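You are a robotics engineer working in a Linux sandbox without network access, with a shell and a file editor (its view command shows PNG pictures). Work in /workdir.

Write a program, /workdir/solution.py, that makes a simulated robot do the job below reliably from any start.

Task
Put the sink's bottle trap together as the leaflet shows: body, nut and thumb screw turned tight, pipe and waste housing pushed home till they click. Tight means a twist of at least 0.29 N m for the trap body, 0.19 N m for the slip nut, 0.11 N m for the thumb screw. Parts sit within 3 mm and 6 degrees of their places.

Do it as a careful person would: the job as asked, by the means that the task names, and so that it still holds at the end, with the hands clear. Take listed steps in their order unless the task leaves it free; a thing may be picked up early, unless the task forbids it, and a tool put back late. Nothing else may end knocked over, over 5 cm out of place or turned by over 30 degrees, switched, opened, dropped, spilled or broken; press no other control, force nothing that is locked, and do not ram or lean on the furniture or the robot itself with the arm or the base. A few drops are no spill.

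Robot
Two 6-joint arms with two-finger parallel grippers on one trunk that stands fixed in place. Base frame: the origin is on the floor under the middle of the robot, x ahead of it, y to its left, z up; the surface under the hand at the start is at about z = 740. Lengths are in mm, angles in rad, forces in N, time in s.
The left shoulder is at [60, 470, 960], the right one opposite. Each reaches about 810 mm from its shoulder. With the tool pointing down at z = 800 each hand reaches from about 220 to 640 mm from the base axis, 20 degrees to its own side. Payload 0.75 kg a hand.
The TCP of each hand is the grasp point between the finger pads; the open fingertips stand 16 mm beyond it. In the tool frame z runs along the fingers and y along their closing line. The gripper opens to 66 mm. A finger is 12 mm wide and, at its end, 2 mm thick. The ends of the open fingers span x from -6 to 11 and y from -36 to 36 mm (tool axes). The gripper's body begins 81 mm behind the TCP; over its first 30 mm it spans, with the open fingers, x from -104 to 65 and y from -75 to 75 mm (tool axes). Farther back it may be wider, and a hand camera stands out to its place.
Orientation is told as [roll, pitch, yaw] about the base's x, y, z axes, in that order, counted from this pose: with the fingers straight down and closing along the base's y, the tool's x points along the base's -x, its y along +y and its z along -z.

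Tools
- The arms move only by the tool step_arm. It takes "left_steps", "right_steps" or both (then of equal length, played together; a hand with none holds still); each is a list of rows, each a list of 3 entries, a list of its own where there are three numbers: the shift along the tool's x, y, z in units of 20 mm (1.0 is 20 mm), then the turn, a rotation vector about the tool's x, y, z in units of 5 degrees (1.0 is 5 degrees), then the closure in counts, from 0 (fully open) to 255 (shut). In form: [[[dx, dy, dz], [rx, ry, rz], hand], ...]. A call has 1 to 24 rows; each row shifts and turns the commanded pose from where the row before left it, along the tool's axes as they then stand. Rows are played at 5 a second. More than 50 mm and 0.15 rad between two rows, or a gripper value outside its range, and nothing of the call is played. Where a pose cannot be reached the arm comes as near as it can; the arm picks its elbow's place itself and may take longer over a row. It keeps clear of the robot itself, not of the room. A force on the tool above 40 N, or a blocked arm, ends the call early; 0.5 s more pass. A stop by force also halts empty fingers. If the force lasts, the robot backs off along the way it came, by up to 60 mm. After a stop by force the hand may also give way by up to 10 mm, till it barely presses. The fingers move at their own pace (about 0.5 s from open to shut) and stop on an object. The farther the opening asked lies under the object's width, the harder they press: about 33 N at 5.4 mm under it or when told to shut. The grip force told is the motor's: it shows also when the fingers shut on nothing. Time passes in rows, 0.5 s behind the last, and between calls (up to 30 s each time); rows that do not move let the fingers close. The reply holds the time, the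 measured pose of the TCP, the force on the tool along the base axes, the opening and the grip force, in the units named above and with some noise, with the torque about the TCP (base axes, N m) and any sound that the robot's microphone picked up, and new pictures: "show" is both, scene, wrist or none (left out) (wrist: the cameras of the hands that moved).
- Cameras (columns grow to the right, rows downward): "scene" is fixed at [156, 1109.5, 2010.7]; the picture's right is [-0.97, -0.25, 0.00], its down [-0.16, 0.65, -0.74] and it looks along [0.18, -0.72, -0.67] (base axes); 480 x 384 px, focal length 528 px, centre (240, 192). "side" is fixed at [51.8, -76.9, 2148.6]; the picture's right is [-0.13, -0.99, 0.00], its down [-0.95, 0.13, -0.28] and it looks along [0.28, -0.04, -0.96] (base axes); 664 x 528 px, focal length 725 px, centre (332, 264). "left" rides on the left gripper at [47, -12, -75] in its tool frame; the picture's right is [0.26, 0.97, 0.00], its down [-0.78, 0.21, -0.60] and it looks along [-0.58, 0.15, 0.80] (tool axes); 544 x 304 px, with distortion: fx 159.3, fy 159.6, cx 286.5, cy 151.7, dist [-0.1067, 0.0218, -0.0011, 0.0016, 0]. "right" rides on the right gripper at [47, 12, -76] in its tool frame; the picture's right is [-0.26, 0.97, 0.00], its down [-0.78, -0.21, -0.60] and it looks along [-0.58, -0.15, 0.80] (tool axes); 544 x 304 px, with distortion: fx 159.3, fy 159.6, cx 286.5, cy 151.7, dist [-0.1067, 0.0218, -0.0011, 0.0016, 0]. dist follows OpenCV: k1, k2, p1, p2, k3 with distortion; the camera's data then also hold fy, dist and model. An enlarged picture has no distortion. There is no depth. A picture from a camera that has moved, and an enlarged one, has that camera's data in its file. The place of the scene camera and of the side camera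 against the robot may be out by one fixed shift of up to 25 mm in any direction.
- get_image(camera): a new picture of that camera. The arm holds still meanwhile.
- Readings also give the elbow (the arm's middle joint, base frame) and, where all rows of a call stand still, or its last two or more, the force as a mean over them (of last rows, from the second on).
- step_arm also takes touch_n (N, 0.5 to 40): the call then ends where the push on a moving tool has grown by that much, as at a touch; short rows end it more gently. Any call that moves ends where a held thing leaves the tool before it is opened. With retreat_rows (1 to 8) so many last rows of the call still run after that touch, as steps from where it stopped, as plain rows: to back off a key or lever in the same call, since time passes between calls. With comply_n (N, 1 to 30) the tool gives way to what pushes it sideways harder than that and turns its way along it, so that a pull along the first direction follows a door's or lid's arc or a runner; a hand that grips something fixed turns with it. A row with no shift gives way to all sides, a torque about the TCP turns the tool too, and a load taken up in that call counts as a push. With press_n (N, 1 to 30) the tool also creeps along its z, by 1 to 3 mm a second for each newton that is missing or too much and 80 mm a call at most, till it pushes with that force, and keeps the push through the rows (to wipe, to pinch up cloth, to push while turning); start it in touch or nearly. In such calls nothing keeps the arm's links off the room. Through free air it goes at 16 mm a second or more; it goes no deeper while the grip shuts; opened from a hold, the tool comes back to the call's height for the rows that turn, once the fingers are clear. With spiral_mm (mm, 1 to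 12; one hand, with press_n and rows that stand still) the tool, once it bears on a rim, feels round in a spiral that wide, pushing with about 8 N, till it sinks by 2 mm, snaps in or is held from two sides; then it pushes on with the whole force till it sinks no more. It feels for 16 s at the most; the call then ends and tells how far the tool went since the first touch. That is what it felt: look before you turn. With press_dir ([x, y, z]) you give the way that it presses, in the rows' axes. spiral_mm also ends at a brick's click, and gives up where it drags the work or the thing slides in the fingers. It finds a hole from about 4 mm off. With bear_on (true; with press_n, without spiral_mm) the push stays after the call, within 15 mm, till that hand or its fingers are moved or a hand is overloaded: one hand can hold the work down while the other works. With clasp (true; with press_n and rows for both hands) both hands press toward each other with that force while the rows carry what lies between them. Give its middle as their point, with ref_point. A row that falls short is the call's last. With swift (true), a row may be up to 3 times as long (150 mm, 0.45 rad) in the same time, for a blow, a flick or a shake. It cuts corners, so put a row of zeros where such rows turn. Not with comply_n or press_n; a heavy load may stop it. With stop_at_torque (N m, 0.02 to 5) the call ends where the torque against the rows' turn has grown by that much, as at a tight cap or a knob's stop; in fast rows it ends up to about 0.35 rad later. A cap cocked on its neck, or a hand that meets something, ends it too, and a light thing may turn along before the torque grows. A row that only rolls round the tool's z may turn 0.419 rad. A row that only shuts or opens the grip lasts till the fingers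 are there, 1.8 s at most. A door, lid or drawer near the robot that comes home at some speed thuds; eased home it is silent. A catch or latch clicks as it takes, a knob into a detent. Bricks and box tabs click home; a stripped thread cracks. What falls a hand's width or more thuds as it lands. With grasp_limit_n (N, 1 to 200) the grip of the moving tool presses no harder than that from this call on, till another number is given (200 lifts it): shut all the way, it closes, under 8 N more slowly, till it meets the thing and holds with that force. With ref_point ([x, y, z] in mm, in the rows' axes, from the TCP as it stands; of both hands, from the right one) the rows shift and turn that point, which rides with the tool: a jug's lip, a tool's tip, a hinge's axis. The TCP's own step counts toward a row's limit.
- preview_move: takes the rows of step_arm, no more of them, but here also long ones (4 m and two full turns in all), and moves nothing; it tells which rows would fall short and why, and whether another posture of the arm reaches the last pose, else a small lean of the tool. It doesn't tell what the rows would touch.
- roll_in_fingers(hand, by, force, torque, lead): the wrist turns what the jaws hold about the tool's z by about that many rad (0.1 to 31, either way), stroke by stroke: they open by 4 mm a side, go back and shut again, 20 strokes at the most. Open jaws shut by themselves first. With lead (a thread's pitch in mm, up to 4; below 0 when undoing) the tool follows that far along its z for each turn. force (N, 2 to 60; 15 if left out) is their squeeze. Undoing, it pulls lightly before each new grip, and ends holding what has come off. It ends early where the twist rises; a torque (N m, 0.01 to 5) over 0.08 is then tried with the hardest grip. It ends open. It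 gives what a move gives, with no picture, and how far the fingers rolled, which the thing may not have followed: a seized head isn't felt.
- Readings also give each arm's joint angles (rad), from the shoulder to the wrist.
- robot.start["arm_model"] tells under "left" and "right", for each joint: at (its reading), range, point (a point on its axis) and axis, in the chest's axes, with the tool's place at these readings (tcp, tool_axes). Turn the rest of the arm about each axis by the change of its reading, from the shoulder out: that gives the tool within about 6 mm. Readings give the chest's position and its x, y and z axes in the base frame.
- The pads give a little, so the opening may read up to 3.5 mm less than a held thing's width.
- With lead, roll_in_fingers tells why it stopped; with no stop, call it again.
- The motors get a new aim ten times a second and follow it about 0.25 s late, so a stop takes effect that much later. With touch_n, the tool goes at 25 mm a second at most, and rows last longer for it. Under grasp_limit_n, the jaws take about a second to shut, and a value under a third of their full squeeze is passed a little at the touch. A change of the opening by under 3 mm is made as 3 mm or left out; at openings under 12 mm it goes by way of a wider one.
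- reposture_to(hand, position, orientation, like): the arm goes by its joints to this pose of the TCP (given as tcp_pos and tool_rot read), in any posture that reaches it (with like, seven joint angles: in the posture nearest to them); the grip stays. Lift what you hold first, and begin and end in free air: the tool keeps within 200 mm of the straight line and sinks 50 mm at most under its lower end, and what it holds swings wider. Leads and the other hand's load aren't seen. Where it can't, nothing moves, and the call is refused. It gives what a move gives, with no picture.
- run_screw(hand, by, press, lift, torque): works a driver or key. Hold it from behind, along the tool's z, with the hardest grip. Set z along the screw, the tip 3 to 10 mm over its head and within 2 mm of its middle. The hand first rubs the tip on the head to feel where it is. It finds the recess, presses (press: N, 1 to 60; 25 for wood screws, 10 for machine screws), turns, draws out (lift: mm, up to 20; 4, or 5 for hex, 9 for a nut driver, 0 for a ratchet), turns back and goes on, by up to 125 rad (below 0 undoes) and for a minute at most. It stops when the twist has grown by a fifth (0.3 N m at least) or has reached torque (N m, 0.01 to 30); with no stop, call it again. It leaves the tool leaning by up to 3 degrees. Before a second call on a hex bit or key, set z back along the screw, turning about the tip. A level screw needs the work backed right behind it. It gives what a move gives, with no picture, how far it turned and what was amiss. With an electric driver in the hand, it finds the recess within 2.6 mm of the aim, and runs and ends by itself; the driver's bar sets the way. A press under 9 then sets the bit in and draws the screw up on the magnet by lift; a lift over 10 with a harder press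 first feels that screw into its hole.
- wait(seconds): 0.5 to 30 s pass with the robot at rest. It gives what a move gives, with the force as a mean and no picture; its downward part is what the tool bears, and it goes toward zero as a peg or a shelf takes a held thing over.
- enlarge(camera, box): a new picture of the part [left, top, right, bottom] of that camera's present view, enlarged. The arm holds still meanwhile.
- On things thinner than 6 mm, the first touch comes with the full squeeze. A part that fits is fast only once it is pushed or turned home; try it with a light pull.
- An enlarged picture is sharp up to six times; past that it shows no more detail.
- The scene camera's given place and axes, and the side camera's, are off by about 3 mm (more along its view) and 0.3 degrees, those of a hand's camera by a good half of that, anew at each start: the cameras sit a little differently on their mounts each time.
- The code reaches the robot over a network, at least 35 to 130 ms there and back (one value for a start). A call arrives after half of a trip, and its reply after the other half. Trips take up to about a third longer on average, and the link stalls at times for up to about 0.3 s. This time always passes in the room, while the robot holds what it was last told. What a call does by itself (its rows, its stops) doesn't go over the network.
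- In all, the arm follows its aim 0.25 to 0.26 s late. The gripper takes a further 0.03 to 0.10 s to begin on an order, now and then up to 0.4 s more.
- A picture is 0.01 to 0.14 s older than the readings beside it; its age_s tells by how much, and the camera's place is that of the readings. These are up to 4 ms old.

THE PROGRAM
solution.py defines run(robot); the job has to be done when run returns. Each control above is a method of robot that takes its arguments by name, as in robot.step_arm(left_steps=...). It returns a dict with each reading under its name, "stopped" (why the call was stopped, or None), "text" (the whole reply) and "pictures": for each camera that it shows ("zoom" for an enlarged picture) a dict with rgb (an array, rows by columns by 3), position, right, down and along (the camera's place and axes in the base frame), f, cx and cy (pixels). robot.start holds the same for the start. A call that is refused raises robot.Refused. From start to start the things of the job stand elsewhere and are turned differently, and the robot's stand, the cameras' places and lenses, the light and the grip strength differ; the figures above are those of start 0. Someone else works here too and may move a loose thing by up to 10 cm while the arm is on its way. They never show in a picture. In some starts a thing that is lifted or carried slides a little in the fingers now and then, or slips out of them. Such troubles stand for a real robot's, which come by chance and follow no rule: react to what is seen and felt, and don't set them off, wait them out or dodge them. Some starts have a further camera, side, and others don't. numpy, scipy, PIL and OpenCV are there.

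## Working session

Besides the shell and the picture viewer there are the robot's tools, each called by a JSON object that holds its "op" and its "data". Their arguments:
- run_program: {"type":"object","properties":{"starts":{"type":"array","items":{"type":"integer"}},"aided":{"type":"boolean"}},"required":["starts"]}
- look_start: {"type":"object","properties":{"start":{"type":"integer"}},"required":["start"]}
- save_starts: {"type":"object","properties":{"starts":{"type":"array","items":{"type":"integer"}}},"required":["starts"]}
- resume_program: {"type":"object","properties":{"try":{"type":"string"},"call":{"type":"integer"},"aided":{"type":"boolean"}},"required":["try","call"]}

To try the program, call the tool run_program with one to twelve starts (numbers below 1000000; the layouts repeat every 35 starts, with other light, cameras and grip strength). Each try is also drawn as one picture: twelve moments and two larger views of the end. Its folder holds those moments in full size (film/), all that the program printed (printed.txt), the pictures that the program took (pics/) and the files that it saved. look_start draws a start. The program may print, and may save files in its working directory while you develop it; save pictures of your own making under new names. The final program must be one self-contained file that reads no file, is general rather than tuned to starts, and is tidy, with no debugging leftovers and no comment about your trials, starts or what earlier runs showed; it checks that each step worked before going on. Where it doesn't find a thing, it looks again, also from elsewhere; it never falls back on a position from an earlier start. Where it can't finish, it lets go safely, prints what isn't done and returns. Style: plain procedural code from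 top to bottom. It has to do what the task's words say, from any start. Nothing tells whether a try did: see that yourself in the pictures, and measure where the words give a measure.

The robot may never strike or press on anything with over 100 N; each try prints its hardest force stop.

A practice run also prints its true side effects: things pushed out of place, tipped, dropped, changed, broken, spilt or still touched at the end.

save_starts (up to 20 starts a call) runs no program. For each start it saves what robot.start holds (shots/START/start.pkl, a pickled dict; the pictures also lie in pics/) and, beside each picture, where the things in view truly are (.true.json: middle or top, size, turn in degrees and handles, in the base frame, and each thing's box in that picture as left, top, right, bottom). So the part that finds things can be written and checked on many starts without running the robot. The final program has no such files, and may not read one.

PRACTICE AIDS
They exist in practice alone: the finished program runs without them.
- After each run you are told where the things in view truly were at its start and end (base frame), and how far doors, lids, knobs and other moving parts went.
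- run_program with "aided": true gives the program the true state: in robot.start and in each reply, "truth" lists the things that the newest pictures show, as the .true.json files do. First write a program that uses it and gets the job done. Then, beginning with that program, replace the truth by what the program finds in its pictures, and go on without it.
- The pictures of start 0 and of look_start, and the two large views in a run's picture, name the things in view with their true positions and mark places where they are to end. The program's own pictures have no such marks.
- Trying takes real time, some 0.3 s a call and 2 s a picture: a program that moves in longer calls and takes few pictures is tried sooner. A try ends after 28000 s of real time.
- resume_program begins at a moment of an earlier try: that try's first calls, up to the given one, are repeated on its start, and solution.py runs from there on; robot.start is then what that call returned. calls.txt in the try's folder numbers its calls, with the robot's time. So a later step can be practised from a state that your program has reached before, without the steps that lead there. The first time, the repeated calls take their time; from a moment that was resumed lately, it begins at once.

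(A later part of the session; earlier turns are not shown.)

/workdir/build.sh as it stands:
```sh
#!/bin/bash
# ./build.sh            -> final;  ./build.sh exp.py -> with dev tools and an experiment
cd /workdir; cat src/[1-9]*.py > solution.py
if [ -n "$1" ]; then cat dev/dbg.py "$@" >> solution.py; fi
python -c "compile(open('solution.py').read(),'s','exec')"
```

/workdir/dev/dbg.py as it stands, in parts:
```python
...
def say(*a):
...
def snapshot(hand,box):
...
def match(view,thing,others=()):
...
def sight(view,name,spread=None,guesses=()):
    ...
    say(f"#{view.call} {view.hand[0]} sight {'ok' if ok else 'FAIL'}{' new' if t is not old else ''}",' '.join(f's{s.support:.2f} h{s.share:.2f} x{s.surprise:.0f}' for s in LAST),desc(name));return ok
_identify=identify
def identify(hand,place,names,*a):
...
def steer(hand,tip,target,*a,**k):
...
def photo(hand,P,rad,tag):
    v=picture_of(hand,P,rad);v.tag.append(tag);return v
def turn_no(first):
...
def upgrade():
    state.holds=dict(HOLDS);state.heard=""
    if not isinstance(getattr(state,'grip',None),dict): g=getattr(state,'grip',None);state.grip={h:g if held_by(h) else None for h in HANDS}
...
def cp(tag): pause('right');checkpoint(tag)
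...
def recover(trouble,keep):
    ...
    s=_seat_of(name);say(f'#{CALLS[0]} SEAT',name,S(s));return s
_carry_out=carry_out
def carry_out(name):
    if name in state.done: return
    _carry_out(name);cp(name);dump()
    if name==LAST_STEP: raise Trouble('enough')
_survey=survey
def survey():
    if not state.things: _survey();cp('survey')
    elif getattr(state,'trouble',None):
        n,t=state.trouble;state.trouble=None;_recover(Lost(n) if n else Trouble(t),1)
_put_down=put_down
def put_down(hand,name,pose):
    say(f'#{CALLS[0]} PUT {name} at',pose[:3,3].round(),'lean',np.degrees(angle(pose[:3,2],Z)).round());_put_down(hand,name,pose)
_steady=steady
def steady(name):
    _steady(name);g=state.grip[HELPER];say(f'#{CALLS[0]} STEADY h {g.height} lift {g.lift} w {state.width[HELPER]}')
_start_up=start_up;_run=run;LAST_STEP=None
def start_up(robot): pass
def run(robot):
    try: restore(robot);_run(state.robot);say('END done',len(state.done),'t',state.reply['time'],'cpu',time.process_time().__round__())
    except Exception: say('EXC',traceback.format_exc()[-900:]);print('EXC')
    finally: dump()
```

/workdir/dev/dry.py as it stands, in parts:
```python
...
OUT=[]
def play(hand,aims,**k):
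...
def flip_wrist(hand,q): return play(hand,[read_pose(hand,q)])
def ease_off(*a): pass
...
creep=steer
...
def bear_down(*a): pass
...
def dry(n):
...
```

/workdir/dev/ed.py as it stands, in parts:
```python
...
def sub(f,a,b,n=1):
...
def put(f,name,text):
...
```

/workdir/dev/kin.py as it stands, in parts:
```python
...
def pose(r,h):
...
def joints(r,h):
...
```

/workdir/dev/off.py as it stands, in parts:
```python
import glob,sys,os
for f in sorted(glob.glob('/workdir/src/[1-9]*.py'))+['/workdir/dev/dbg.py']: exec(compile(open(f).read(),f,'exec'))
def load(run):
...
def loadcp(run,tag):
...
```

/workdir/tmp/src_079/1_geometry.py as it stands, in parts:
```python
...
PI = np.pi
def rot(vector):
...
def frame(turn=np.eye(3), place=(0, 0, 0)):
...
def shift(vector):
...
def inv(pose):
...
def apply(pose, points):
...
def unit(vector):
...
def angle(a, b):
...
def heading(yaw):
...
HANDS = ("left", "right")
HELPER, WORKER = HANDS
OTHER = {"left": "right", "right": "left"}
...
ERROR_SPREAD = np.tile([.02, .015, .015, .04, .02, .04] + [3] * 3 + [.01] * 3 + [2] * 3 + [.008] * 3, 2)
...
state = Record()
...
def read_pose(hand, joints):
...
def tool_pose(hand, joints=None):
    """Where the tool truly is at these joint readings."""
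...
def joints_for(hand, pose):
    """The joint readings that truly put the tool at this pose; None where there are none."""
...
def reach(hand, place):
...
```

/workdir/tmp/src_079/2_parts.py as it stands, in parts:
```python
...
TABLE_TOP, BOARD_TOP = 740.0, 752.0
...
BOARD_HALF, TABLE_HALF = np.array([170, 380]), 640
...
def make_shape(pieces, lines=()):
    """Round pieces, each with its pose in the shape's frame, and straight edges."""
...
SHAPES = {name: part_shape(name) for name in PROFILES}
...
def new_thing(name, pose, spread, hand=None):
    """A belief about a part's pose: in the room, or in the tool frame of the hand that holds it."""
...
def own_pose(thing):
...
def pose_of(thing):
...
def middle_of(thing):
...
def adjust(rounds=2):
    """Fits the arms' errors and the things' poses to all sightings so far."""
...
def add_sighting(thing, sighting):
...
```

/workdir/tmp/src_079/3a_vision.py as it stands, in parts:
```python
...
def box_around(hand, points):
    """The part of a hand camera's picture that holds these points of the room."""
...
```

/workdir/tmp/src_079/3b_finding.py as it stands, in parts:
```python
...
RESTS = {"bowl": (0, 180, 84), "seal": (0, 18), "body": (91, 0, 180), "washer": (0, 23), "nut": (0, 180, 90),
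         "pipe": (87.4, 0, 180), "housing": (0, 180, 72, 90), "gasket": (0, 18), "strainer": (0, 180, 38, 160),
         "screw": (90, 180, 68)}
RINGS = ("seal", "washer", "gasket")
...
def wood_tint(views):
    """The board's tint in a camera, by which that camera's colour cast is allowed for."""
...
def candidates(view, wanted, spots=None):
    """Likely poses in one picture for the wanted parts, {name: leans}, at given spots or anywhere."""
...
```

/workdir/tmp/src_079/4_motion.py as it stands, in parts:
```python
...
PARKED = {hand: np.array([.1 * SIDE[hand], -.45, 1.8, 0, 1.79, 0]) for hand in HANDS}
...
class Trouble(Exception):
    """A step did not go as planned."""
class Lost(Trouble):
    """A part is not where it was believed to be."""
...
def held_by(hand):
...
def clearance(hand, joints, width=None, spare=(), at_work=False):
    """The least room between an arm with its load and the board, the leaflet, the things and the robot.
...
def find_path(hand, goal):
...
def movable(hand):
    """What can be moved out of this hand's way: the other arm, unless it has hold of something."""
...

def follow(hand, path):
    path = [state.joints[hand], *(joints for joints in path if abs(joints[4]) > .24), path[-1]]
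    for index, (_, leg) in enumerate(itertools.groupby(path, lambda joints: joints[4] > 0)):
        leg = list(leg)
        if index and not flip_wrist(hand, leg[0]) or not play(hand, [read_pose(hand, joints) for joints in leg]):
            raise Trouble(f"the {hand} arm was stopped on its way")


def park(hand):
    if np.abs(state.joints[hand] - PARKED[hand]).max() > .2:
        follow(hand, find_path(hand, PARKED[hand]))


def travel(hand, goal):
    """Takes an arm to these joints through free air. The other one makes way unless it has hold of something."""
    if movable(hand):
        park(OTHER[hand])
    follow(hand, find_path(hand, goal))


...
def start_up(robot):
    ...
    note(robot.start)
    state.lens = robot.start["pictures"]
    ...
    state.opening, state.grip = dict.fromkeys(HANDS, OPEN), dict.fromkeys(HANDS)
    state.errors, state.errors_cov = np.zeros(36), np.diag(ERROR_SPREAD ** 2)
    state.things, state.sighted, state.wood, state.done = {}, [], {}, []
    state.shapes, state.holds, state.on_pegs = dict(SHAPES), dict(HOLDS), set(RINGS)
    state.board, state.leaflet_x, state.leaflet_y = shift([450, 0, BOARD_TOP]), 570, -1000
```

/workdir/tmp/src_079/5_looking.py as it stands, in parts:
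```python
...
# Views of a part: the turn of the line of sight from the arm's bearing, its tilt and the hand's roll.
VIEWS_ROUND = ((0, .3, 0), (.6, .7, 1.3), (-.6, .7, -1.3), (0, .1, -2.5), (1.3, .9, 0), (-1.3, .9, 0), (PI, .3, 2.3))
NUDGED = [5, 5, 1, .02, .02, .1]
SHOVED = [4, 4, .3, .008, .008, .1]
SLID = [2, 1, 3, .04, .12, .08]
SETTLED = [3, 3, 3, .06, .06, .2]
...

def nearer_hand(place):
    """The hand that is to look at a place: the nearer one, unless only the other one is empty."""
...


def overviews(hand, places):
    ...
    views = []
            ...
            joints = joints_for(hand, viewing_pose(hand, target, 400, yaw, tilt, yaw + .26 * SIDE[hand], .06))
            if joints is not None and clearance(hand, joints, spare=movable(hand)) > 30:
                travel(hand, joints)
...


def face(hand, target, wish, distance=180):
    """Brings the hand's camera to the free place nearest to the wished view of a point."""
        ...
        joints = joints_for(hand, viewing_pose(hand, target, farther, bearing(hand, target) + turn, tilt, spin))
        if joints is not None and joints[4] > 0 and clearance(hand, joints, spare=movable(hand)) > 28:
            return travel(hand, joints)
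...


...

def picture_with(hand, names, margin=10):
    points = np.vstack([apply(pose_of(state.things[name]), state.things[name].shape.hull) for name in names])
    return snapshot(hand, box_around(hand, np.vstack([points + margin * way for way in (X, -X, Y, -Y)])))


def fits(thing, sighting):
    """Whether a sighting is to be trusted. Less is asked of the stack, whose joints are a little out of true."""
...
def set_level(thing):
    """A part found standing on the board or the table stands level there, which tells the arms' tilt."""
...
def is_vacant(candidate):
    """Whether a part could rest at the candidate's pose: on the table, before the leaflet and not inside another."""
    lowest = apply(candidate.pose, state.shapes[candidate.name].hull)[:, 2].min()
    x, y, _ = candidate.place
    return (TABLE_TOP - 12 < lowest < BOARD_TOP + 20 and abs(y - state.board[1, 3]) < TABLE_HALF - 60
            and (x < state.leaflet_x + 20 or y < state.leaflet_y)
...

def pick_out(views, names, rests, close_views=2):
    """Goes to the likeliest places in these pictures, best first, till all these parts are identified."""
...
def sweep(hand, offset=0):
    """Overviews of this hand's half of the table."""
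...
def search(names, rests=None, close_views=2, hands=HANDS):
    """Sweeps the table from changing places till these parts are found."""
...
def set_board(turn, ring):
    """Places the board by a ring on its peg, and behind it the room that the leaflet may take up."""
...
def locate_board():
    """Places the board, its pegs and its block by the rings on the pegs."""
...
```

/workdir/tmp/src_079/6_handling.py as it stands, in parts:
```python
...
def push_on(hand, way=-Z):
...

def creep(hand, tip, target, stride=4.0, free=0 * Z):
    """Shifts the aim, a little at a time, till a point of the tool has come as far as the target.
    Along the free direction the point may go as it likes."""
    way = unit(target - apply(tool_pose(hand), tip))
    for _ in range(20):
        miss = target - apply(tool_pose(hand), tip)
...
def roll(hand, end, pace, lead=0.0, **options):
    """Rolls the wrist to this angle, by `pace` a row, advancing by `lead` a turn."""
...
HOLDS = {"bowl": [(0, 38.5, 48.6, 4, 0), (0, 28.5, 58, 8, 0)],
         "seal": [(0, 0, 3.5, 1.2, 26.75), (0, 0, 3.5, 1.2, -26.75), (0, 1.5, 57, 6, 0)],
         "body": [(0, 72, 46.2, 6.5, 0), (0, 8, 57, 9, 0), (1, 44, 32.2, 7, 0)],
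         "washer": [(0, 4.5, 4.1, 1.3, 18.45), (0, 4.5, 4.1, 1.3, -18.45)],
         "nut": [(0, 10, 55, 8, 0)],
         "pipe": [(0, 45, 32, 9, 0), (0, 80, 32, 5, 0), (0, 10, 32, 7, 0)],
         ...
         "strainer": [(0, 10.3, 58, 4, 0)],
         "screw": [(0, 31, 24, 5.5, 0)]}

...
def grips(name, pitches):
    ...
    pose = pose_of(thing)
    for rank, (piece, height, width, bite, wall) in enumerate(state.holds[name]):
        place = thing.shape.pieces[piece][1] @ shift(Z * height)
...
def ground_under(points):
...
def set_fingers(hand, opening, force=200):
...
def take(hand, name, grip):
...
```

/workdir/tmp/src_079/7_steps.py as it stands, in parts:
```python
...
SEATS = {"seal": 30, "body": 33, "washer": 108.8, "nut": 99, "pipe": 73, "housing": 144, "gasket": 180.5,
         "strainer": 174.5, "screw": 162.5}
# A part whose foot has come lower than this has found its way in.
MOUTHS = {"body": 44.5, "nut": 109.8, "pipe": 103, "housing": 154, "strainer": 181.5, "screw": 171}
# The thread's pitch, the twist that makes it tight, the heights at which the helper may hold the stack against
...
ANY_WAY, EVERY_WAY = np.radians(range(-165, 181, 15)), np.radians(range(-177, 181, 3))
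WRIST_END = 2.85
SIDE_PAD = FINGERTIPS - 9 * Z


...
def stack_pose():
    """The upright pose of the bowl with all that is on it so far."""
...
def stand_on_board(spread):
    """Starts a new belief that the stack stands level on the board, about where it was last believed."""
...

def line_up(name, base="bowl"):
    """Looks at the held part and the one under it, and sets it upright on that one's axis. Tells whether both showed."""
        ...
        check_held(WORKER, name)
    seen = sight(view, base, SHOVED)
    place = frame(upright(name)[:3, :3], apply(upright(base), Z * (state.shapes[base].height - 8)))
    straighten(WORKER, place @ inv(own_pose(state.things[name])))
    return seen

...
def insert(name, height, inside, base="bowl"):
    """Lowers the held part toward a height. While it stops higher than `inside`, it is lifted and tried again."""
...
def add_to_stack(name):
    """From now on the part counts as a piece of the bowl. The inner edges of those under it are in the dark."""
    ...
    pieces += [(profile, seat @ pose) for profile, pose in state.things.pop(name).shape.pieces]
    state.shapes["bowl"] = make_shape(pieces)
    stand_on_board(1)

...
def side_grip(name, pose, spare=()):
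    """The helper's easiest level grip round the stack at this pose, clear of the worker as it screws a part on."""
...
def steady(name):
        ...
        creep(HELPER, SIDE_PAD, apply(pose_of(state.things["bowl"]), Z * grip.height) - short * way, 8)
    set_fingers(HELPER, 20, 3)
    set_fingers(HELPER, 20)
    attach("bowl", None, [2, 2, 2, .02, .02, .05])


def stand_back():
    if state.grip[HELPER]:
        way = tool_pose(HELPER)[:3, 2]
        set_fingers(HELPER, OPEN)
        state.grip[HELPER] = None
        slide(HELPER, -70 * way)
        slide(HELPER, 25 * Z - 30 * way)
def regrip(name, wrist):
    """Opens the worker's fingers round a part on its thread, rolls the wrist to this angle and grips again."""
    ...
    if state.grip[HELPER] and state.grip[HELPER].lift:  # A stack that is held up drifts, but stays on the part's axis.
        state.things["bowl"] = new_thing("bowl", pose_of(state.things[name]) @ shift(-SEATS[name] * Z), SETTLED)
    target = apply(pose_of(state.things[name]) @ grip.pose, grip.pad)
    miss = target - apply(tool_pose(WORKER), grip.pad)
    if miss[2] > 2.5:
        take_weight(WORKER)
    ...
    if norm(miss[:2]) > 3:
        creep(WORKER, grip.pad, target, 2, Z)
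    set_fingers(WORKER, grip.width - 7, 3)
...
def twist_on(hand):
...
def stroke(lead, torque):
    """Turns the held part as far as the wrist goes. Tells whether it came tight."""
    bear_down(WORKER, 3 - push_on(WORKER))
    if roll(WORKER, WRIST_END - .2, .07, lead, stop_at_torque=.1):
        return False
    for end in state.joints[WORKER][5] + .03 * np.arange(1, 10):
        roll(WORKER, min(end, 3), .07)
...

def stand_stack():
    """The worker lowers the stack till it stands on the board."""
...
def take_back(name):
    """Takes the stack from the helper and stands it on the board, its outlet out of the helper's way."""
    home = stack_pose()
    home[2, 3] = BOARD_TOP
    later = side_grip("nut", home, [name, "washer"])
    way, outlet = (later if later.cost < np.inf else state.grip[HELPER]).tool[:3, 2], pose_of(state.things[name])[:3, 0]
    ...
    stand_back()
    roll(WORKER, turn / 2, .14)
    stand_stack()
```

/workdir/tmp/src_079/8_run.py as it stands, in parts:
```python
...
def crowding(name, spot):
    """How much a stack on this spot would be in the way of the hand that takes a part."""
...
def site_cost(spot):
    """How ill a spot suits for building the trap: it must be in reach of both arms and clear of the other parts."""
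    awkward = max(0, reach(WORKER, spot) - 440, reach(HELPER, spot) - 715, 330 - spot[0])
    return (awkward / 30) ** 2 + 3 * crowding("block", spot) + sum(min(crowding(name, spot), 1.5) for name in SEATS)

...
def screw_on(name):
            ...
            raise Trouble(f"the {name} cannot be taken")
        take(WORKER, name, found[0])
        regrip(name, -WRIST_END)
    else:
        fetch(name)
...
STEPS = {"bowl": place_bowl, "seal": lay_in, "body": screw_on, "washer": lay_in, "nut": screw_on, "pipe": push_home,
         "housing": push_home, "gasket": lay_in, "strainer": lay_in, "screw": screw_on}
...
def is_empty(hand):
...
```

```bash
cd /workdir && cat > tmp/e1.py <<'EOF'
import sys; sys.path.insert(0,'/workdir/dev')
from ed import *
# ---- 1 identify
sub('5','VIEWS_ROUND = ((0, .3, 0), (.6, .7, 1.3), (-.6, .7, -1.3), (0, .1, -2.5), (1.3, .9, 0), (-1.3, .9, 0), (PI, .3, 2.3))',
 'VIEWS_ROUND = ((0, .3, 0), (.6, .7, 1.3), (-.6, .7, -1.3), (1.3, .9, 0), (-1.3, .9, 0), (0, .1, -2.5), (PI, .3, 2.3))')
put('5','picture_of','''
def picture_of(hand, points, margin):
    return snapshot(hand, box_around(hand, np.vstack([points + margin * way for way in (X, -X, Y, -Y)])))
''')
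put('5','picture_with','''
def picture_with(hand, names, margin=10):
    hulls = [apply(pose_of(state.things[name]), state.things[name].shape.hull) for name in names]
    return picture_of(hand, np.vstack(hulls), margin)
''')
put('5','identify','''
def believe(candidate):
    thing = new_thing(candidate.name, candidate.pose, [30, 30, 30, .3, .3, .3])
    add_sighting(thing, candidate.sighting)
    return thing


def credit(candidate, view=None):
    """How much speaks for a candidate, by its own picture and by one from another side."""
    support = candidate.sighting.support
    if view:
        thing = believe(candidate)
        second = match(view, thing, state.things.values())
        support *= second.support * fits(thing, second)
        state.sighted.pop()
        adjust()
    return candidate.merit * support ** 6


def first_look(hand, place, names, anywhere):
    """The few likeliest of these parts, each either way up, by one close picture of a place."""
    size = max(state.shapes[name].size for name in names)
    face(hand, place, VIEWS_ROUND[0], 150 + size)
    view = picture_of(hand, place, 35 + size)
    spots = [place + 25 * heading(k * PI / 2) for k in range(4)] if anywhere else [place]
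    for leans in (RESTS, dict.fromkeys(names, range(0, 181, 15))):
        found = [c for c in candidates(view, {name: leans[name] for name in names}, spots)
                 if c.merit > .2 and c.sighting.support > .67 and (anywhere or is_vacant(c))]
        if found:
            break
    kinds = {(c.name, round(c.pose[2, 2])): c for c in sorted(found, key=credit)}
    return sorted(kinds.values(), key=credit, reverse=True)[:4]


def identify(hand, place, names, views=2):
    """Looks closely at a place from several sides and keeps whichever of these parts lies there.
    From above, round parts look much alike, so a slanted view has to decide."""
    found, name, margin = first_look(hand, place, names, views > 2), None, 25 if views > 2 else 10
    wishes = list(VIEWS_ROUND[1:] if len(state.things) % 2 == 0 else VIEWS_ROUND[2:0:-1] + VIEWS_ROUND[3:])
    while found and not name and len(wishes) > 2:
        face(hand, found[0].place, wishes.pop(0))
        view = picture_of(hand, np.vstack([apply(c.pose, state.shapes[c.name].hull) for c in found]), margin)
        credits = [credit(c, view) for c in found]
        if max(credits) > 0:
            name = found[np.argmax(credits)].name
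            state.things[name] = believe(found[np.argmax(credits)])
            sight(view, name)
    while name and wishes and len(state.things[name].sightings) < views:
        face(hand, middle_of(state.things[name]), wishes.pop(0))
        sight(picture_with(hand, [name], margin), name)
    if name:
        set_level(state.things[name])
''')
sub('5','''    lowest = apply(candidate.pose, state.shapes[candidate.name].hull)[:, 2].min()
    x, y, _ = candidate.place
    return (TABLE_TOP - 12 < lowest < BOARD_TOP + 20 and''','''    hull = apply(candidate.pose, state.shapes[candidate.name].hull)
    x, y, _ = candidate.place
    return (ground_under(hull).min() - 12 < hull[:, 2].min() < BOARD_TOP + 20 and''')
put('5','survey','''
def survey(offset):
    """Learns each arm's errors on a coloured ring, then finds the board and all the other parts."""
    state.errors, state.errors_cov = np.zeros(36), np.diag(ERROR_SPREAD ** 2)
    state.things, state.sighted, state.wood, views = {}, [], {}, {}
    state.board, state.leaflet_x, state.leaflet_y = shift([450, 0, BOARD_TOP]), 570, -1000
    for hand in HANDS:
        park(hand)
    for hand, ring in (("left", "washer"), ("right", "gasket")):
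        views[hand] = sweep(hand, offset)
        state.wood[hand] = wood_tint(views[hand])
        pick_out(views[hand], [ring], 1, len(VIEWS_ROUND))
        search([ring], 1, len(VIEWS_ROUND), [hand])
    set_board(np.eye(3), "gasket")
    pick_out(views["left"] + views["right"], list(RESTS), 1)
    search(list(RESTS))
    far_hand = OTHER[state.things["bowl"].sightings[0].hand]
    for wish in VIEWS_ROUND[:2]:
        face(far_hand, middle_of(state.things["bowl"]), wish)
        sight(picture_with(far_hand, ["bowl"], 20), "bowl")
    locate_board()
''')
sub('4','''    state.errors, state.errors_cov = np.zeros(36), np.diag(ERROR_SPREAD ** 2)
    state.things, state.sighted, state.wood, state.done = {}, [], {}, []
    state.shapes, state.holds, state.on_pegs = dict(SHAPES), dict(HOLDS), set(RINGS)
    state.board, state.leaflet_x, state.leaflet_y = shift([450, 0, BOARD_TOP]), 570, -1000
''','''    state.shapes, state.on_pegs, state.things, state.done = dict(SHAPES), set(RINGS), {}, []
''')
sub('6','enumerate(state.holds[name])','enumerate(HOLDS[name])')
sub('8','''def carry_out(name):''','''def find_parts():
    """Surveys the table, and starts afresh from other places if a part is missing at the end."""
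    for offset in (0, 25, -25):
        try:
            return survey(offset)
        except Exception as trouble:
            print(f"While looking round: {trouble}.")
    raise Trouble("not all parts were found")


def carry_out(name):''')
sub('8','''        survey()
''','''        find_parts()
''')
sub('dev/dbg.py','''_survey=survey
def survey():
    if not state.things: _survey();cp('survey')''','''_survey=survey
def survey(o):
    try: _survey(o)
    except Exception: say('SURVEY TROUBLE',traceback.format_exc()[-500:]);raise
_find_parts=find_parts
def find_parts():
    if not state.things: _find_parts();cp('survey')''')
sub('dev/dbg.py','state.holds=dict(HOLDS);','')
# ---- 2 reach
sub('5','if joints is not None and joints[4] > 0 and clearance(hand, joints, spare=movable(hand)) > 28:','if is_easy(joints) and clearance(hand, joints, spare=movable(hand)) > 28:')
sub('5','if joints is not None and clearance(hand, joints, spare=movable(hand)) > 30:','if is_easy(joints) and clearance(hand, joints, spare=movable(hand)) > 30:')
sub('5','''def nearer_hand(place):''','''def is_easy(joints):
    """Whether there are such joints, with the wrist bent down and the arm not stretched."""
    return joints is not None and joints[4] > 0 and joints[2] > .55 and joints[1] < 1.1


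def nearer_hand(place):''')
put('4','follow','''
def follow(hand, path):
    """Takes the joints along a path. Tells whether they got through."""
    path = [state.joints[hand], *(joints for joints in path if abs(joints[4]) > .24), path[-1]]
    legs = [list(leg) for _, leg in itertools.groupby(path, lambda joints: joints[4] > 0)]
    return all((leg is legs[0] or flip_wrist(hand, leg[0])) and play(hand, [read_pose(hand, joints) for joints in leg])
               for leg in legs)


def go_to(hand, goal):
    """Takes an arm to these joints through free air, by a new way if it falls short of one."""
    for _ in range(3):
        if follow(hand, find_path(hand, goal)):
            return
        if state.reply["stopped"]:
            break
    raise Trouble(f"the {hand} arm was stopped on its way")
''')
sub('4','follow(hand, find_path(hand, PARKED[hand]))','go_to(hand, PARKED[hand])')
sub('4','''    """Takes an arm to these joints through free air. The other one makes way unless it has hold of something."""
    if movable(hand):
        park(OTHER[hand])
    follow(hand, find_path(hand, goal))''','''    """Takes an arm to these joints. The other one makes way unless it has hold of something."""
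    if movable(hand):
        park(OTHER[hand])
    go_to(hand, goal)''')
# ---- 3 washer
sub('7','''def line_up(name, base="bowl"):''','''def check_washer(view):
    """Raises Lost, and counts it as a loose part again, if the washer has been jolted out of its recess."""
    washer = new_thing("washer", pose_of(state.things["bowl"]) @ shift(SEATS["washer"] * Z), [1.5, 1.5, 1, .02, .02, .1])
    sighting = match(view, washer, [held_by(WORKER)])
    if sighting.share > .2 and sighting.support < .45:
        state.done.remove("washer")
        state.things["washer"], state.shapes["bowl"] = washer, state.former_stack
        stand_on_board(2)
        raise Lost("washer")


def line_up(name, base="bowl"):''')
sub('7','''    seen = sight(view, base, SHOVED)
''','''    seen = sight(view, base, SHOVED)
    if seen and name == "nut":
        check_washer(view)
''')
sub('7','''    state.shapes["bowl"] = make_shape(pieces)
''','''    state.former_stack, state.shapes["bowl"] = state.shapes["bowl"], make_shape(pieces)
''')
sub('7','''    set_fingers(HELPER, 20, 3)
    set_fingers(HELPER, 20)
''','''    for force in (3, 12, 200):
        set_fingers(HELPER, 20, force)
''')
put('8','carry_out','''
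def carry_out(name):
    """Does one step of the leaflet, with several tries. An earlier step that has come undone is done again first."""
    state.heard, trouble = "", None
    for attempt in range(7):
        undone = list(STEPS)[len(state.done):list(STEPS).index(name)]
        try:
            if trouble:
                recover(trouble, attempt % 2 and not undone)
            for earlier in undone:
                carry_out(earlier)
            STEPS[name](name)
            break
        except Exception as caught:
            trouble = caught
            print(f"At the {name}: {trouble}.")
    else:
        raise trouble
    if name in SEATS:
        add_to_stack(name)
    state.done.append(name)
''')
# ---- 4 screw
sub('6','"screw": [(0, 31, 24, 5.5, 0)]','"screw": [(0, 32, 24, 4.5, 0)]')
sub('6','def creep(hand, tip, target, stride=4.0, free=0 * Z):','def creep(hand, tip, target, stride, free=0 * Z, steps=20):')
sub('6','''    way = unit(target - apply(tool_pose(hand), tip))
    for _ in range(20):''','''    way = unit(target - apply(tool_pose(hand), tip))
    for _ in range(steps):''')
sub('7','creep(WORKER, grip.pad, target, 2, Z)','creep(WORKER, grip.pad, target, 2, Z, 7)')
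sub('7','''    """Turns the held part as far as the wrist goes. Tells whether it came tight."""
    bear_down(WORKER, 3 - push_on(WORKER))
    if roll(WORKER, WRIST_END - .2, .07, lead, stop_at_torque=.1):
        return False
''','''    """Turns the held part as far as the wrist goes, by small steps once it resists. Tells whether it came tight."""
    bear_down(WORKER, 3 - push_on(WORKER))
    if all(roll(WORKER, end, .07, lead, stop_at_torque=.1) and twist_on(WORKER) < state.drag + .18
           for end in np.linspace(-WRIST_END, WRIST_END - .2, 6)[1:]):
        return False
''')
# ---- 5 site
sub('8','''    """How ill a spot suits for building the trap: it must be in reach of both arms and clear of the other parts."""
    awkward = max(0, reach(WORKER, spot) - 440, reach(HELPER, spot) - 715, 330 - spot[0])
    return (awkward / 30) ** 2 + 3 * crowding("block", spot) + sum(min(crowding(name, spot), 1.5) for name in SEATS)''',
'''    """How ill a spot suits for building the trap: in reach of both arms, clear of the parts and the board's edge."""
    awkward = max(0, reach(WORKER, spot) - 440, reach(HELPER, spot) - 715, 330 - spot[0])
    near_edge = max(0, 70 - BOARD_HALF[0] - apply(inv(state.board), spot)[0])
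    crowded = 3 * crowding("block", spot) + sum(min(crowding(name, spot), 1.5) for name in SEATS)
    return (awkward / 30) ** 2 + (near_edge / 20) ** 2 + crowded''')
put('7','stand_stack','''
def stand_stack(spot):
    """The worker lowers the stack till it stands on this spot of the board."""
    steer(WORKER, own_pose(state.things["bowl"])[:3, 3], np.r_[spot[:2], BOARD_TOP - 3], bear=3)
''')
sub('7','''    roll(WORKER, turn / 2, .14)
    stand_stack()''','''    roll(WORKER, turn / 2, .14)
    stand_stack(state.site)''')
sub('7','''    home = stack_pose()
    home[2, 3] = BOARD_TOP
    later = side_grip("nut", home, [name, "washer"])''','''    later = side_grip("nut", shift(state.site), [name, "washer"])''')
# ---- 6 cocked
sub('7','"nut": 109.8, "pipe": 103, "housing": 154, "strainer": 181.5, "screw": 171}','"nut": 109.5, "pipe": 103, "housing": 154, "strainer": 181.5, "screw": 172.5}')
sub('7','''shift(-SEATS[name] * Z), SETTLED)
    target =''','''shift(-SEATS[name] * Z), SETTLED)
    elif angle(pose_of(state.things[name])[:3, 2], Z) > COCKED:
        raise Trouble(f"the {name} sits askew on its thread")
    target =''')
sub('7','WRIST_END = 2.85\n','WRIST_END = 2.85\nCOCKED = .22\n')
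sub('8','''        take(WORKER, name, found[0])
        regrip(name, -WRIST_END)
''','''        take(WORKER, name, min(found, key=lambda grip: joints_for(WORKER, pose_of(state.things[name]) @ grip.pose)[5]))
''')
# ---- 7 slipped stack
sub('8','''        stand_back()
        stand_stack()
''','''        stand_back()
        if is_empty(WORKER):
            land(*held)
        else:
            stand_stack(stack_pose()[:3, 3])
''')
put('8','land','''
def land(*names):
    """Starts a new belief that these parts have come straight down onto the board together."""
    poses = {name: pose_of(state.things[name]) for name in names}
    fall = min(apply(poses[name], state.shapes[name].hull)[:, 2].min() for name in names) - BOARD_TOP
    for name in names:
        state.things[name] = new_thing(name, shift(-fall * Z) @ poses[name], SETTLED)
''')
EOF
python tmp/e1.py && ./build.sh dev/full.py && cat dry.sh dev/dry.py; ls shots
```

```text
#!/bin/bash
cd /workdir; export OMP_NUM_THREADS=1; echo "$@" | tr ' ' '\n' | timeout 560 xargs -P2 -n1 python dev/dry.py 2>&1 | sort -n -s -k1,1
"""Offline planning dry run: python dev/dry.py 0 1 2 ..."""
import glob,sys,os,json,pickle,time,traceback
for f in sorted(glob.glob('/workdir/src/[1-9]*.py')): exec(compile(open(f).read(),f,'exec'))
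np.set_printoptions(linewidth=200, suppress=True, precision=0)
TN={'trap bowl':'bowl','bowl seal':'seal','pipe washer':'washer','waste gasket':'gasket','slip nut':'nut','inlet pipe':'pipe','waste housing':'housing','waste strainer':'strainer','thumb screw':'screw','trap body':'body'}
OUT=[]
def play(hand,aims,**k):
    q=read_joints(hand,aims[-1])
    if q is None: OUT.append('!reach');return False
    state.aim[hand]=aims[-1];state.joints[hand]=q
    g=state.grip[hand];state.width[hand]=max(state.opening[hand],getattr(g,'width',50) if g else 0)
    state.reply={h+x:[0,0,0] for h in HANDS for x in('_force','_moment')};state.reply.update(stopped=None,text='');return True
def flip_wrist(hand,q): return play(hand,[read_pose(hand,q)])
def ease_off(*a): pass
def snapshot(hand,box): return None
def sight(view,name,spread=None,guesses=()):
    if name=='bowl': state.things[name].sightings=[1]
    if guesses and name in RINGS and pose_of(state.things[name])[2,3]<770:
        state.things[name]=new_thing(name,min(guesses,key=lambda p:reach(nearer_hand(p[:3,3]),p[:3,3])),NUDGED)
    return True
def steer(hand,tip,target,*a,**k): return play(hand,[shift(target-apply(tool_pose(hand),tip))@state.aim[hand]])
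creep=steer
def take_weight(*a): pass
def bear_down(*a): pass
def press(*a): state.heard+='snap'
def stroke(*a): return True
_home=is_home;seen=set()
def is_home(name,seat,slack=1):
    if slack==1 and name not in seen: seen.add(name);return False
    return True
_pick=pick
def pick(hand,name,grip):
    T=pose_of(state.things[name])@grip.pose;OUT.append(f'{name[:3]}{hand[0].upper()}{np.degrees(angle(T[:3,2],-Z)):.0f}'+(f'({grip.cost:.1f})' if grip.cost>1.5 else ''));_pick(hand,name,grip)
_put=put_down
def put_down(hand,name,pose): OUT[-1]+='>' if pose[2,2]>.5 else '_';_put(hand,name,pose)
_steady=steady
def steady(name):
    _steady(name);g=state.grip[HELPER];OUT.append(f'[h{g.height:.0f}+{g.lift} {g.cost:.1f}]')
class R:
    Refused=KeyError
def dry(n):
    R.start=pickle.load(open(f'/workdir/shots/{n}/start.pkl','rb'));start_up(R);del OUT[:];seen.clear();t0=time.time()
    for f in glob.glob(f'/workdir/shots/{n}/pics/*.true.json'):
        for t in json.load(open(f))['things']:
            if t['name'] in TN:
                nm=TN[t['name']];sh=SHAPES[nm];turn=rot(Z*np.radians(t['yaw']+90))@rot(Y*np.radians(t['tilt']))@rot(Z*(1.31 if nm=='body' else 0))
                p=np.array(t['centre'])-turn@(sh.middle+(11.5*X if nm=='body' else 0))
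                if t['tilt']<3: p[2]=t['foot_top_z'][0]
                state.things[nm]=new_thing(nm,frame(turn,p),NUDGED)
    miss=[k for k in RESTS if k not in state.things]
    if any(k in RINGS for k in miss):
        have=[k for k in RINGS if k not in miss][0]
        for k in RINGS:
            if k in miss: state.things[k]=new_thing(k,shift(np.r_[np.subtract(FIXTURES[k+' peg'],FIXTURES[have+' peg']),0])@pose_of(state.things[have]),NUDGED);miss.remove(k)
    locate_board()
    for k in miss:
        state.things[k]=new_thing(k,shift([0,0,0]),NUDGED);s=free_spots(k,lambda s:norm(s[:2]-[350,-300])/100)[0][0]
        state.things[k]=new_thing(k,shift(s*[1,1,0])@next(resting_poses(SHAPES[k],np.radians(RESTS[k][0]),BOARD_TOP)),NUDGED)
    try:
        for h in HANDS: park(h)
        for name in STEPS:
            state.heard='';STEPS[name](name)
            if name in SEATS: add_to_stack(name)
            else: p=stack_pose()[:3,3];OUT.append(f'@{p[:2]} r{reach(WORKER,p):.0f}/{reach(HELPER,p):.0f} c{site_cost(p):.1f}')
        leave();OUT.append('OK')
    except Trouble as e: OUT.append('TROUBLE '+str(e)+' '+'>'.join(f.name for f in traceback.extract_tb(sys.exc_info()[2])[1:]))
    except Exception: OUT.append(traceback.format_exc()[-500:])
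    print(n,miss or '',*OUT,f'{time.time()-t0:.0f}s',flush=True)
if __name__=='__main__':
    for n in sys.argv[1:]: dry(int(n))
0
1
10
11
12
13
14
15
16
17
18
19
2
3
4
5
6
7
8
9
```

{"op": "save_starts", "data": {"starts": [20,21,22,23,24,25,26,27,28,29,30,31,32,33,34]}}

```text
shots/20: start.pkl, pics/000_scene.true.json, pics/000_right.true.json, pics/000_left.true.json, pics/000_side.true.json
shots/21: start.pkl, pics/000_scene.true.json, pics/000_right.true.json, pics/000_left.true.json, pics/000_side.true.json
shots/22: start.pkl, pics/000_scene.true.json, pics/000_right.true.json, pics/000_left.true.json, pics/000_side.true.json
shots/23: start.pkl, pics/000_scene.true.json, pics/000_right.true.json, pics/000_left.true.json, pics/000_side.true.json
shots/24: start.pkl, pics/000_scene.true.json, pics/000_right.true.json, pics/000_left.true.json, pics/000_side.true.json
shots/25: start.pkl, pics/000_scene.true.json, pics/000_right.true.json, pics/000_left.true.json, pics/000_side.true.json
shots/26: start.pkl, pics/000_scene.true.json, pics/000_right.true.json, pics/000_left.true.json, pics/000_side.true.json
shots/27: start.pkl, pics/000_scene.true.json, pics/000_right.true.json, pics/000_left.true.json, pics/000_side.true.json
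shots/28: start.pkl, pics/000_scene.true.json, pics/000_right.true.json, pics/000_left.true.json, pics/000_side.true.json
shots/29: start.pkl, pics/000_scene.true.json, pics/000_right.true.json, pics/000_left.true.json, pics/000_side.true.json
shots/30: start.pkl, pics/000_scene.true.json, pics/000_right.true.json, pics/000_left.true.json, pics/000_side.true.json
shots/31: start.pkl, pics/000_scene.true.json, pics/000_right.true.json, pics/000_left.true.json, pics/000_side.true.json
shots/32: start.pkl, pics/000_scene.true.json, pics/000_right.true.json, pics/000_left.true.json, pics/000_side.true.json
shots/33: start.pkl, pics/000_scene.true.json, pics/000_right.true.json, pics/000_left.true.json, pics/000_side.true.json
shots/34: start.pkl, pics/000_scene.true.json, pics/000_right.true.json, pics/000_left.true.json, pics/000_side.true.json
```

```bash
cd /workdir && python - <<'EOF'
import sys; sys.path.insert(0,'/workdir/dev')
from ed import *
sub('dev/dry.py',"start_up(R);del OUT[:]","start_up(R);state.errors,state.errors_cov,state.sighted=np.zeros(36),np.diag(ERROR_SPREAD**2),[];del OUT[:]")
sub('dev/dry.py',"def ease_off(*a): pass\n","def ease_off(*a): pass\ndef check_washer(*a): pass\n")
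EOF
time ./dry.sh 20 21 22 23 24 25 26 27 28 29
```

```text
20  gasR11> bowR0> @[317. -91.] r458/617 c0.3 seaL11> seaR0 bodL31> bodR0 [h14+50 1.2] wasL0> wasR0 nutL0> nutR0 [h72+0 1.6] pipR22 houR0 gasR0 strR0 scrR33(2.9)_ scrR35 scrR0 [h149+0 1.4] OK 38s
21  gasR11> bowR0> @[308. -80.] r462/603 c0.5 seaL11> seaR0 bodL1_ bodR34(1.7)> bodR0 [h14+50 1.2] wasL0> wasR0 nutL0> nutR0 [h72+0 1.6] pipR36(2.4) houR0 gasR0 strR0 scrR35 scrR0 [h149+0 1.4] OK 45s
22  gasR11> bowR30> @[ 339. -112.] r453/645 c0.2 seaL11> seaR0 bodR31> bodR0 [h14+50 1.2] wasL0> wasR0 nutL0> nutR0 [h72+0 1.6] pipR21(1.9)_ pipR32 houR0 gasR0 strR0 scrR35(2.3) scrR0 [h149+0 1.4] OK 43s
23  gasR11> bowR15> @[ 423. -181.] r464/746 c1.0 seaL11> seaR0 bodR29(1.8)_ bodR31> bodR0 [h14+50 1.3] wasL0> wasR0 nutL0> nutR0 [h72+0 1.7] pipR32 houR0 gasR0 strR0 scrR25 scrR0 [h149+0 1.4] OK 38s
24  bowR0> @[309. -80.] r463/604 c0.9 seaR11 bodL31> bodR0 [h14+50 1.2] wasL0> wasR0 nutL0> nutR0 [h72+0 1.6] pipR23_ pipR32 houR0 gasR11 strR0 scrR35(2.2) scrR0 [h149+0 1.4] OK 36s
25  gasR11> bowR0> @[ 388. -172.] r443/721 c0.2 seaL11> seaR0 bodL34> bodR0 [h14+50 1.0] wasL0> wasR0 nutL0> nutR0 [h72+0 1.4] pipR32 houR0 gasR0 strR0 scrR38(1.6) scrR0 [h149+0 1.4] OK 38s
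26  gasR11> bowR15> @[306. -75.] r466/597 c0.7 seaL11> seaR0 bodR34(2.0)> bodR0 [h14+50 1.2] wasL0> wasR0 nutL0> nutR0 [h72+0 1.6] pipR5_ pipR32 houR0 gasR0 strR0 scrR38(1.6) scrR0 [h149+0 1.5] OK 48s
27  gasR11> bowR0> @[ 404. -169.] r457/726 c0.3 seaL11> seaR0 bodL34(2.2)> bodR0 [h14+50 1.0] wasL0> wasR0 nutL11> nutR0 [h72+0 1.4] pipR18_ pipR22 houR0 gasR0 strR0 scrR35 scrR0 [h149+0 1.4] OK 57s
28  bowR0> @[ 346. -124.] r449/659 c0.1 seaR11 bodL53(3.2)> bodR0 [h14+50 1.1] wasL0> wasR0 nutL15> nutR0 [h72+0 1.5] pipR32 houR0 gasR10 strR0 scrR35 scrR0 [h149+0 1.4] OK 28s
29  bowR0> @[304. -72.] r467/595 c1.0 seaR21(1.6)> seaR0 bodL34(2.2)> bodR0 [h14+50 1.4] wasL0> wasR0 nutL0> nutR0 [h66+0 1.6] pipR19_ pipR32 houR0 gasR11 strR29 scrR35 scrR0 [h149+0 1.5] OK 44s
real	3m43.147s
user	6m52.472s
sys	0m1.824s
```

```bash
cd /workdir && ./dry.sh 30 31 32 33 34 0 1 2 3 4
```

```text
0  bowR0> @[ 357. -146.] r439/684 c0.0 seaR11 bodL31> bodR0 [h14+50 1.1] wasL0> wasR0 nutL15> nutR0 [h72+0 1.5] pipR22 houR0 gasR10 strR0 scrR35 scrR0 [h149+0 1.4] OK 28s
1  gasR11> bowR15> @[ 405. -181.] r450/737 c0.5 seaL11> seaR0 bodR34(1.7)> bodR0 [h14+50 1.0] wasL0> wasR0 nutL15> nutR0 [h72+0 1.4] pipR18_ pipR22 houR0 gasR0 strR0 scrR25 scrR0 [h149+0 1.4] OK 50s
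2  gasR11> bowR15> @[ 360. -137.] r449/677 c0.1 seaL11> seaR0 bodR14_ bodR31> bodR0 [h14+50 1.1] wasL0> wasR0 nutL15> nutR0 [h72+0 1.5] pipR19_ pipR32 houR0 gasR0 strR0 scrR38(1.8) scrR0 [h149+0 1.4] OK 44s
3  bowR0> @[ 340. -102.] r463/636 c1.5 seaL11> seaR0 bodL31> bodR0 [h14+50 1.2] wasL0> wasR0 nutL0> nutR0 [h72+0 1.6] pipR23(1.8)_ pipR32 houR0 gasR11 strR0 scrR35 scrR0 [h149+0 1.4] OK 38s
4  bowR0> @[ 342. -115.] r454/649 c0.4 seaR11 bodR34> bodR0 [h14+50 1.2] wasL0> wasR0 nutL0> nutR0 [h66+0 1.6] pipR22 houR0 gasR11 strR39 scrR35 scrR0 [h149+0 1.4] OK 28s
30  gasR11> bowR15> @[ 397. -168.] r453/722 c0.4 seaL11> seaR0 bodR30_ bodR31> bodR0 [h14+50 1.0] wasL0> wasR0 nutL15> nutR0 [h72+0 1.4] pipR36(2.5)_ pipR22 houR0 gasR0 strR0 scrR35 scrR0 [h149+0 1.4] OK 43s
31  gasR11> bowR15> @[ 341. -189.] r398/716 c0.0 seaL11> seaR0 bodL1_ bodR31> bodR0 [h14+50 1.1] wasL0> wasR0 nutL15> nutR0 [h72+0 1.6] pipR33_ pipR32 houR0 gasR0 strR0 scrR38(3.0) scrR0 [h149+0 1.4] OK 46s
32  gasR11> bowR15> @[ 379. -150.] r451/697 c0.4 seaL11> seaR0 bodR46(1.7)> bodR0 [h14+50 1.0] wasL0> wasR0 nutL15> nutR0 [h72+0 1.5] pipR32 houR0 gasR0 strR0 scrR38(1.9) scrR0 [h149+0 1.4] OK 37s
33  scrR0_ bowL0> bowR0> @[ 417. -178.] r462/740 c1.4 seaL11> seaR0 bodL34> bodR0 [h14+50 1.1] wasL0> wasR0 nutL0> nutR0 [h72+0 1.6] pipR22 houR0 gasR11 strR0 scrR35 scrR0 [h149+0 1.4] OK 51s
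34  gasR11> bowR15> @[ 353. -162.] r425/696 c0.0 seaL11> seaR0 bodL34(1.7)> bodR0 [h14+50 1.1] wasL0> wasR0 nutL15> nutR0 [h72+0 1.5] pipR44(2.2) houR0 gasR0 strR0 scrR0_ scrR35 scrR0 [h149+0 1.4] OK 31s
```

```bash
cd /workdir && cat dev/off.py; grep -n 'identify\|checkpoint' runs/079_start10/o.txt | head -20; awk '/checkpoint washer/{f=1} f' runs/079_start12/o.txt | grep 'sight.*bowl\|STEADY\|checkpoint' | head -12 | cut -c1-120; ls runs/079_start10/*.pkl
```

```text
import glob,sys,os
for f in sorted(glob.glob('/workdir/src/[1-9]*.py'))+['/workdir/dev/dbg.py']: exec(compile(open(f).read(),f,'exec'))
def load(run):
    D=pickle.load(open(f'/workdir/runs/{run}/views.pkl','rb'));V=[Record(maps={},**v) for v in D['views']]
    state.mount=D['mount'];state.errors, state.errors_cov = np.zeros(36), np.diag(ERROR_SPREAD ** 2);state.things, state.sighted = {}, []
    state.joints=V[0].joints; state.saved=D; state.shapes=dict(SHAPES); state.on_pegs=set(RINGS)
    return V
def drawn(v,shape,pose,z=1.5):
    im=cv2.resize(v.rgb,None,fx=z,fy=z,interpolation=cv2.INTER_CUBIC);P=clear_outline(v,shape,pose,1.5,())[0];uv=(project(v,P)+.5)*z-.5
    for u in uv: cv2.circle(im,tuple(np.round(u*16).astype(int).tolist()),10,(0,255,0),-1,cv2.LINE_AA,4)
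    lo=np.maximum(uv.min(0)-12,0).astype(int);hi=(uv.max(0)+12).astype(int)
    return im[lo[1]:hi[1],lo[0]:hi[0]]
def sheet(ims,cols,sc=1):
    from PIL import Image
    sys.path.insert(0,'/workdir/tmp');from mont import mont
    if os.path.exists('/workdir/tmp/m1.png'): os.remove('/workdir/tmp/m1.png')
    mont([Image.fromarray(np.ascontiguousarray(i)) for i in ims],'/workdir/tmp/m1.png',cols,sc)
def say(*a): print(*a)
def loadcp(run,tag):
    d,c,T=pickle.load(open(glob.glob(f'/workdir/runs/{run}*/cp_{tag}.pkl')[0],'rb'));vars(state).update(d);upgrade()

def view(run,call):
    d=glob.glob(f'/workdir/runs/{run}')[0];v=[v for v in pickle.load(open(d+'/views.pkl','rb'))['views'] if v['call']==call][0]
    return Record(maps={},rgb=cv2.imread(f'{d}/v{call}.png')[...,::-1].copy(),**v)
7:#25 identify [428. 291. 765.] {'washer'}
14:#51 identify [447. -35. 769.] {'gasket'}
16:#56 identify [444. 213. 753.] {'seal'}
18:#61 identify [ 402. -193.  756.] {'screw'}
20:#65 identify [ 339. -170.  759.] {'strainer'}
22:#70 identify [634. 296. 785.] {'body'}
26:#78 identify [515. 319. 765.] {'bowl'}
28:#82 identify [663. 140. 775.] {'pipe'}
30:#87 identify [ 592. -187.  774.] {'housing'}
37:#105 identify [451.  93. 770.] NOTHING
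44:#140 identify [448.  97. 774.] NOTHING
48:#149 identify [445.  64. 750.] {'nut'}
== checkpoint washer call 782 t 1045.5
#874 r sight ok s0.71 h0.61 x1 s0.71 h0.61 x1 bowl at [ 367.  -168.4  752.3] tilt 0.1
#879 l sight ok s0.75 h1.00 x3 s0.75 h1.00 x1 bowl at [ 367.  -168.7  751.9] tilt 0.3
#884 l sight ok s0.73 h0.93 x2 s0.73 h0.93 x0 bowl at [ 367.1 -168.5  751.8] tilt 0.3
#893 STEADY h 72 lift 0 w 53.5
#894 r sight ok s0.65 h0.48 x1 s0.66 h0.48 x1 bowl at [ 366.5 -169.9  752.9] tilt 0.4
#910 r sight ok new s0.63 h0.40 x1 s0.66 h0.42 x0 bowl at [ 367.3 -169.6  752.9] tilt 0.3
#930 r sight ok s0.65 h0.42 x1 s0.65 h0.42 x0 bowl at [ 367.1 -169.6  752.9] tilt 0.2
#1005 r sight FAIL s0.48 h0.70 x9 s0.45 h0.77 x15 bowl at [ 367.1 -169.6  752. ] tilt 0.0
#1007 r sight ok s0.60 h0.65 x8 s0.60 h0.66 x4 bowl at [ 361.  -164.6  752.4] tilt 0.1
== checkpoint nut call 1008 t 1354.3
#1105 r sight ok s0.78 h0.46 x16 s0.78 h0.46 x16 bowl at [ 360.4 -165.4  752.3] tilt 0.1
runs/079_start10/log.pkl
runs/079_start10/views.pkl
```

```bash
cd /workdir && cat > tmp/t80.py <<'EOF'
exec(open('/workdir/dev/off.py').read())
# identify offline on start 10
D=pickle.load(open('runs/079_start10/views.pkl','rb'))
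state.mount=D['mount'];state.errors=D['errors'].copy();state.errors_cov=D['cov'];state.wood=D['wood'];state.things={};state.sighted=[];state.shapes=dict(SHAPES);state.on_pegs=set(RINGS)
state.board=shift([507,80,752]);state.leaflet_x=700;state.leaflet_y=0
state.errors[:]=0;state.errors_cov=np.diag(ERROR_SPREAD**2)
calls=[v['call'] for v in D['views']];print(calls[:45])
def face(*a): pass
def box_around(*a): pass
Q=[]
def snapshot(h,b):
    v=view('079_start10',Q.pop(0));state.joints=v.joints;return v
prev=0
for end,place,names,n in [(25,(428,291,765),['washer'],7),(51,(447,-35,769),['gasket'],7),(56,(444,213,753),None,2),(61,(402,-193,756),None,2),(65,(339,-170,759),None,2),(70,(634,296,785),None,2),(78,(515,319,765),None,2)]:
    Q[:]=[c for c in calls if prev<c<=end][-7:];prev=end;h=view('079_start10',Q[0]).hand;t=time.time()
    identify(h,np.array(place,float),names or [k for k in RESTS if k not in state.things],n);print(round(time.time()-t,1))
# washer
for run,cs in (('079_start12',(874,894,910)),):
    for c in cs:
        loadcp(run,'washer');state.former_stack=SHAPES['body'];v=view(run,c);state.joints=v.joints
        state.things['nut']=new_thing('nut',frame(rot(Y*PI),[1,-.7,18.3]),SLID,'right');sight(v,'nut',SLID);sight(v,'bowl',SHOVED)
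        try: check_washer(v);print('in place')
        except Lost: print('LOST',state.done)
EOF
timeout 400 python tmp/t80.py 2>&1 | cut -c1-110 | tail -42
```

```text
[4, 6, 8, 10, 12, 14, 16, 18, 20, 23, 25, 28, 30, 32, 34, 36, 38, 40, 43, 45, 48, 51, 54, 56, 59, 61, 63, 65, 
#14 l sight ok s0.79 h1.00 x2 washer at [444.7 304.9 763.2] tilt 0.2
#16 l sight ok s0.81 h1.00 x1 washer at [441.8 306.3 759.6] tilt 0.1
#18 l sight ok s0.83 h1.00 x1 washer at [442.6 305.5 761.4] tilt 0.4
#20 l sight ok s0.82 h1.00 x1 washer at [442.6 305.5 761.1] tilt 0.1
#23 l sight ok s0.83 h1.00 x0 washer at [442.2 305.6 761.8] tilt 0.3
#25 l sight ok s0.81 h1.00 x1 washer at [441.5 305.9 760.6] tilt 0.2
#0 identify [428. 291. 765.] {'washer'}
1.1
#38 r sight ok s0.82 h1.00 x4 gasket at [430.1 -50.5 757.4] tilt 0.6
#40 r sight ok s0.81 h1.00 x1 gasket at [430.4 -49.9 758.9] tilt 0.6
#43 r sight ok s0.80 h1.00 x2 gasket at [429.8 -50.3 759.8] tilt 0.8
#45 r sight ok s0.75 h1.00 x1 gasket at [430.1 -50.  760. ] tilt 0.7
#48 r sight ok s0.71 h1.00 x1 gasket at [429.9 -50.1 760.5] tilt 0.5
#51 r sight ok s0.82 h1.00 x22 gasket at [431.  -48.6 764.7] tilt 0.9
#0 identify [447. -35. 769.] {'gasket'}
1.0
#56 l sight ok s0.80 h1.00 x3 seal at [442.9 216.5 761.9] tilt 0.2
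#0 identify [444. 213. 753.] {'seal'}
1.8
#61 r sight ok s0.83 h1.00 x8 screw at [ 393.1 -177.8  763. ] tilt 89.8
#0 identify [ 402. -193.  756.] {'screw'}
0.7
#65 r sight ok s0.84 h1.00 x2 strainer at [ 340.  -168.4  751.4] tilt 0.5
#0 identify [ 339. -170.  759.] {'strainer'}
4.3
#70 l sight ok s0.76 h1.00 x11 body at [664.3 269.9 780.9] tilt 91.4
#0 identify [634. 296. 785.] {'body'}
3.7
#74 l sight ok s0.80 h1.00 x0 nut at [515.5 320.1 752.1] tilt 0.5
#0 identify [515. 319. 765.] {'nut'}
3.1
#874 r sight ok s0.82 h0.84 x1 s0.82 h0.84 x1 nut at [ 368.4 -169.9  899.2] tilt 0.3 in hand [-0.1 -1.1 15.8] 
#874 r sight ok s0.71 h0.61 x0 s0.71 h0.61 x0 bowl at [ 366.9 -168.5  752.2] tilt 0.1
in place
#894 r sight ok s0.83 h0.84 x1 s0.83 h0.84 x1 nut at [ 369.6 -170.2  898.2] tilt 0.3 in hand [-0.  -1.1 15.7] 
#894 r sight ok s0.65 h0.48 x1 s0.66 h0.48 x2 bowl at [ 366.3 -169.7  752.5] tilt 0.1
LOST ['bowl', 'seal', 'body']
#910 r sight ok s0.81 h0.84 x1 s0.81 h0.84 x1 nut at [ 375.1 -166.   910.9] tilt 1.3 in hand [-0.2 -1.  15.6] 
#910 r sight ok s0.74 h0.43 x5 s0.74 h0.43 x5 bowl at [ 367.  -169.9  752.6] tilt 0.0
LOST ['bowl', 'seal', 'body']
```

```bash
cd /workdir && ./build.sh dev/full.py && cp -r src tmp/src_080
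```

```text
(no output)
```

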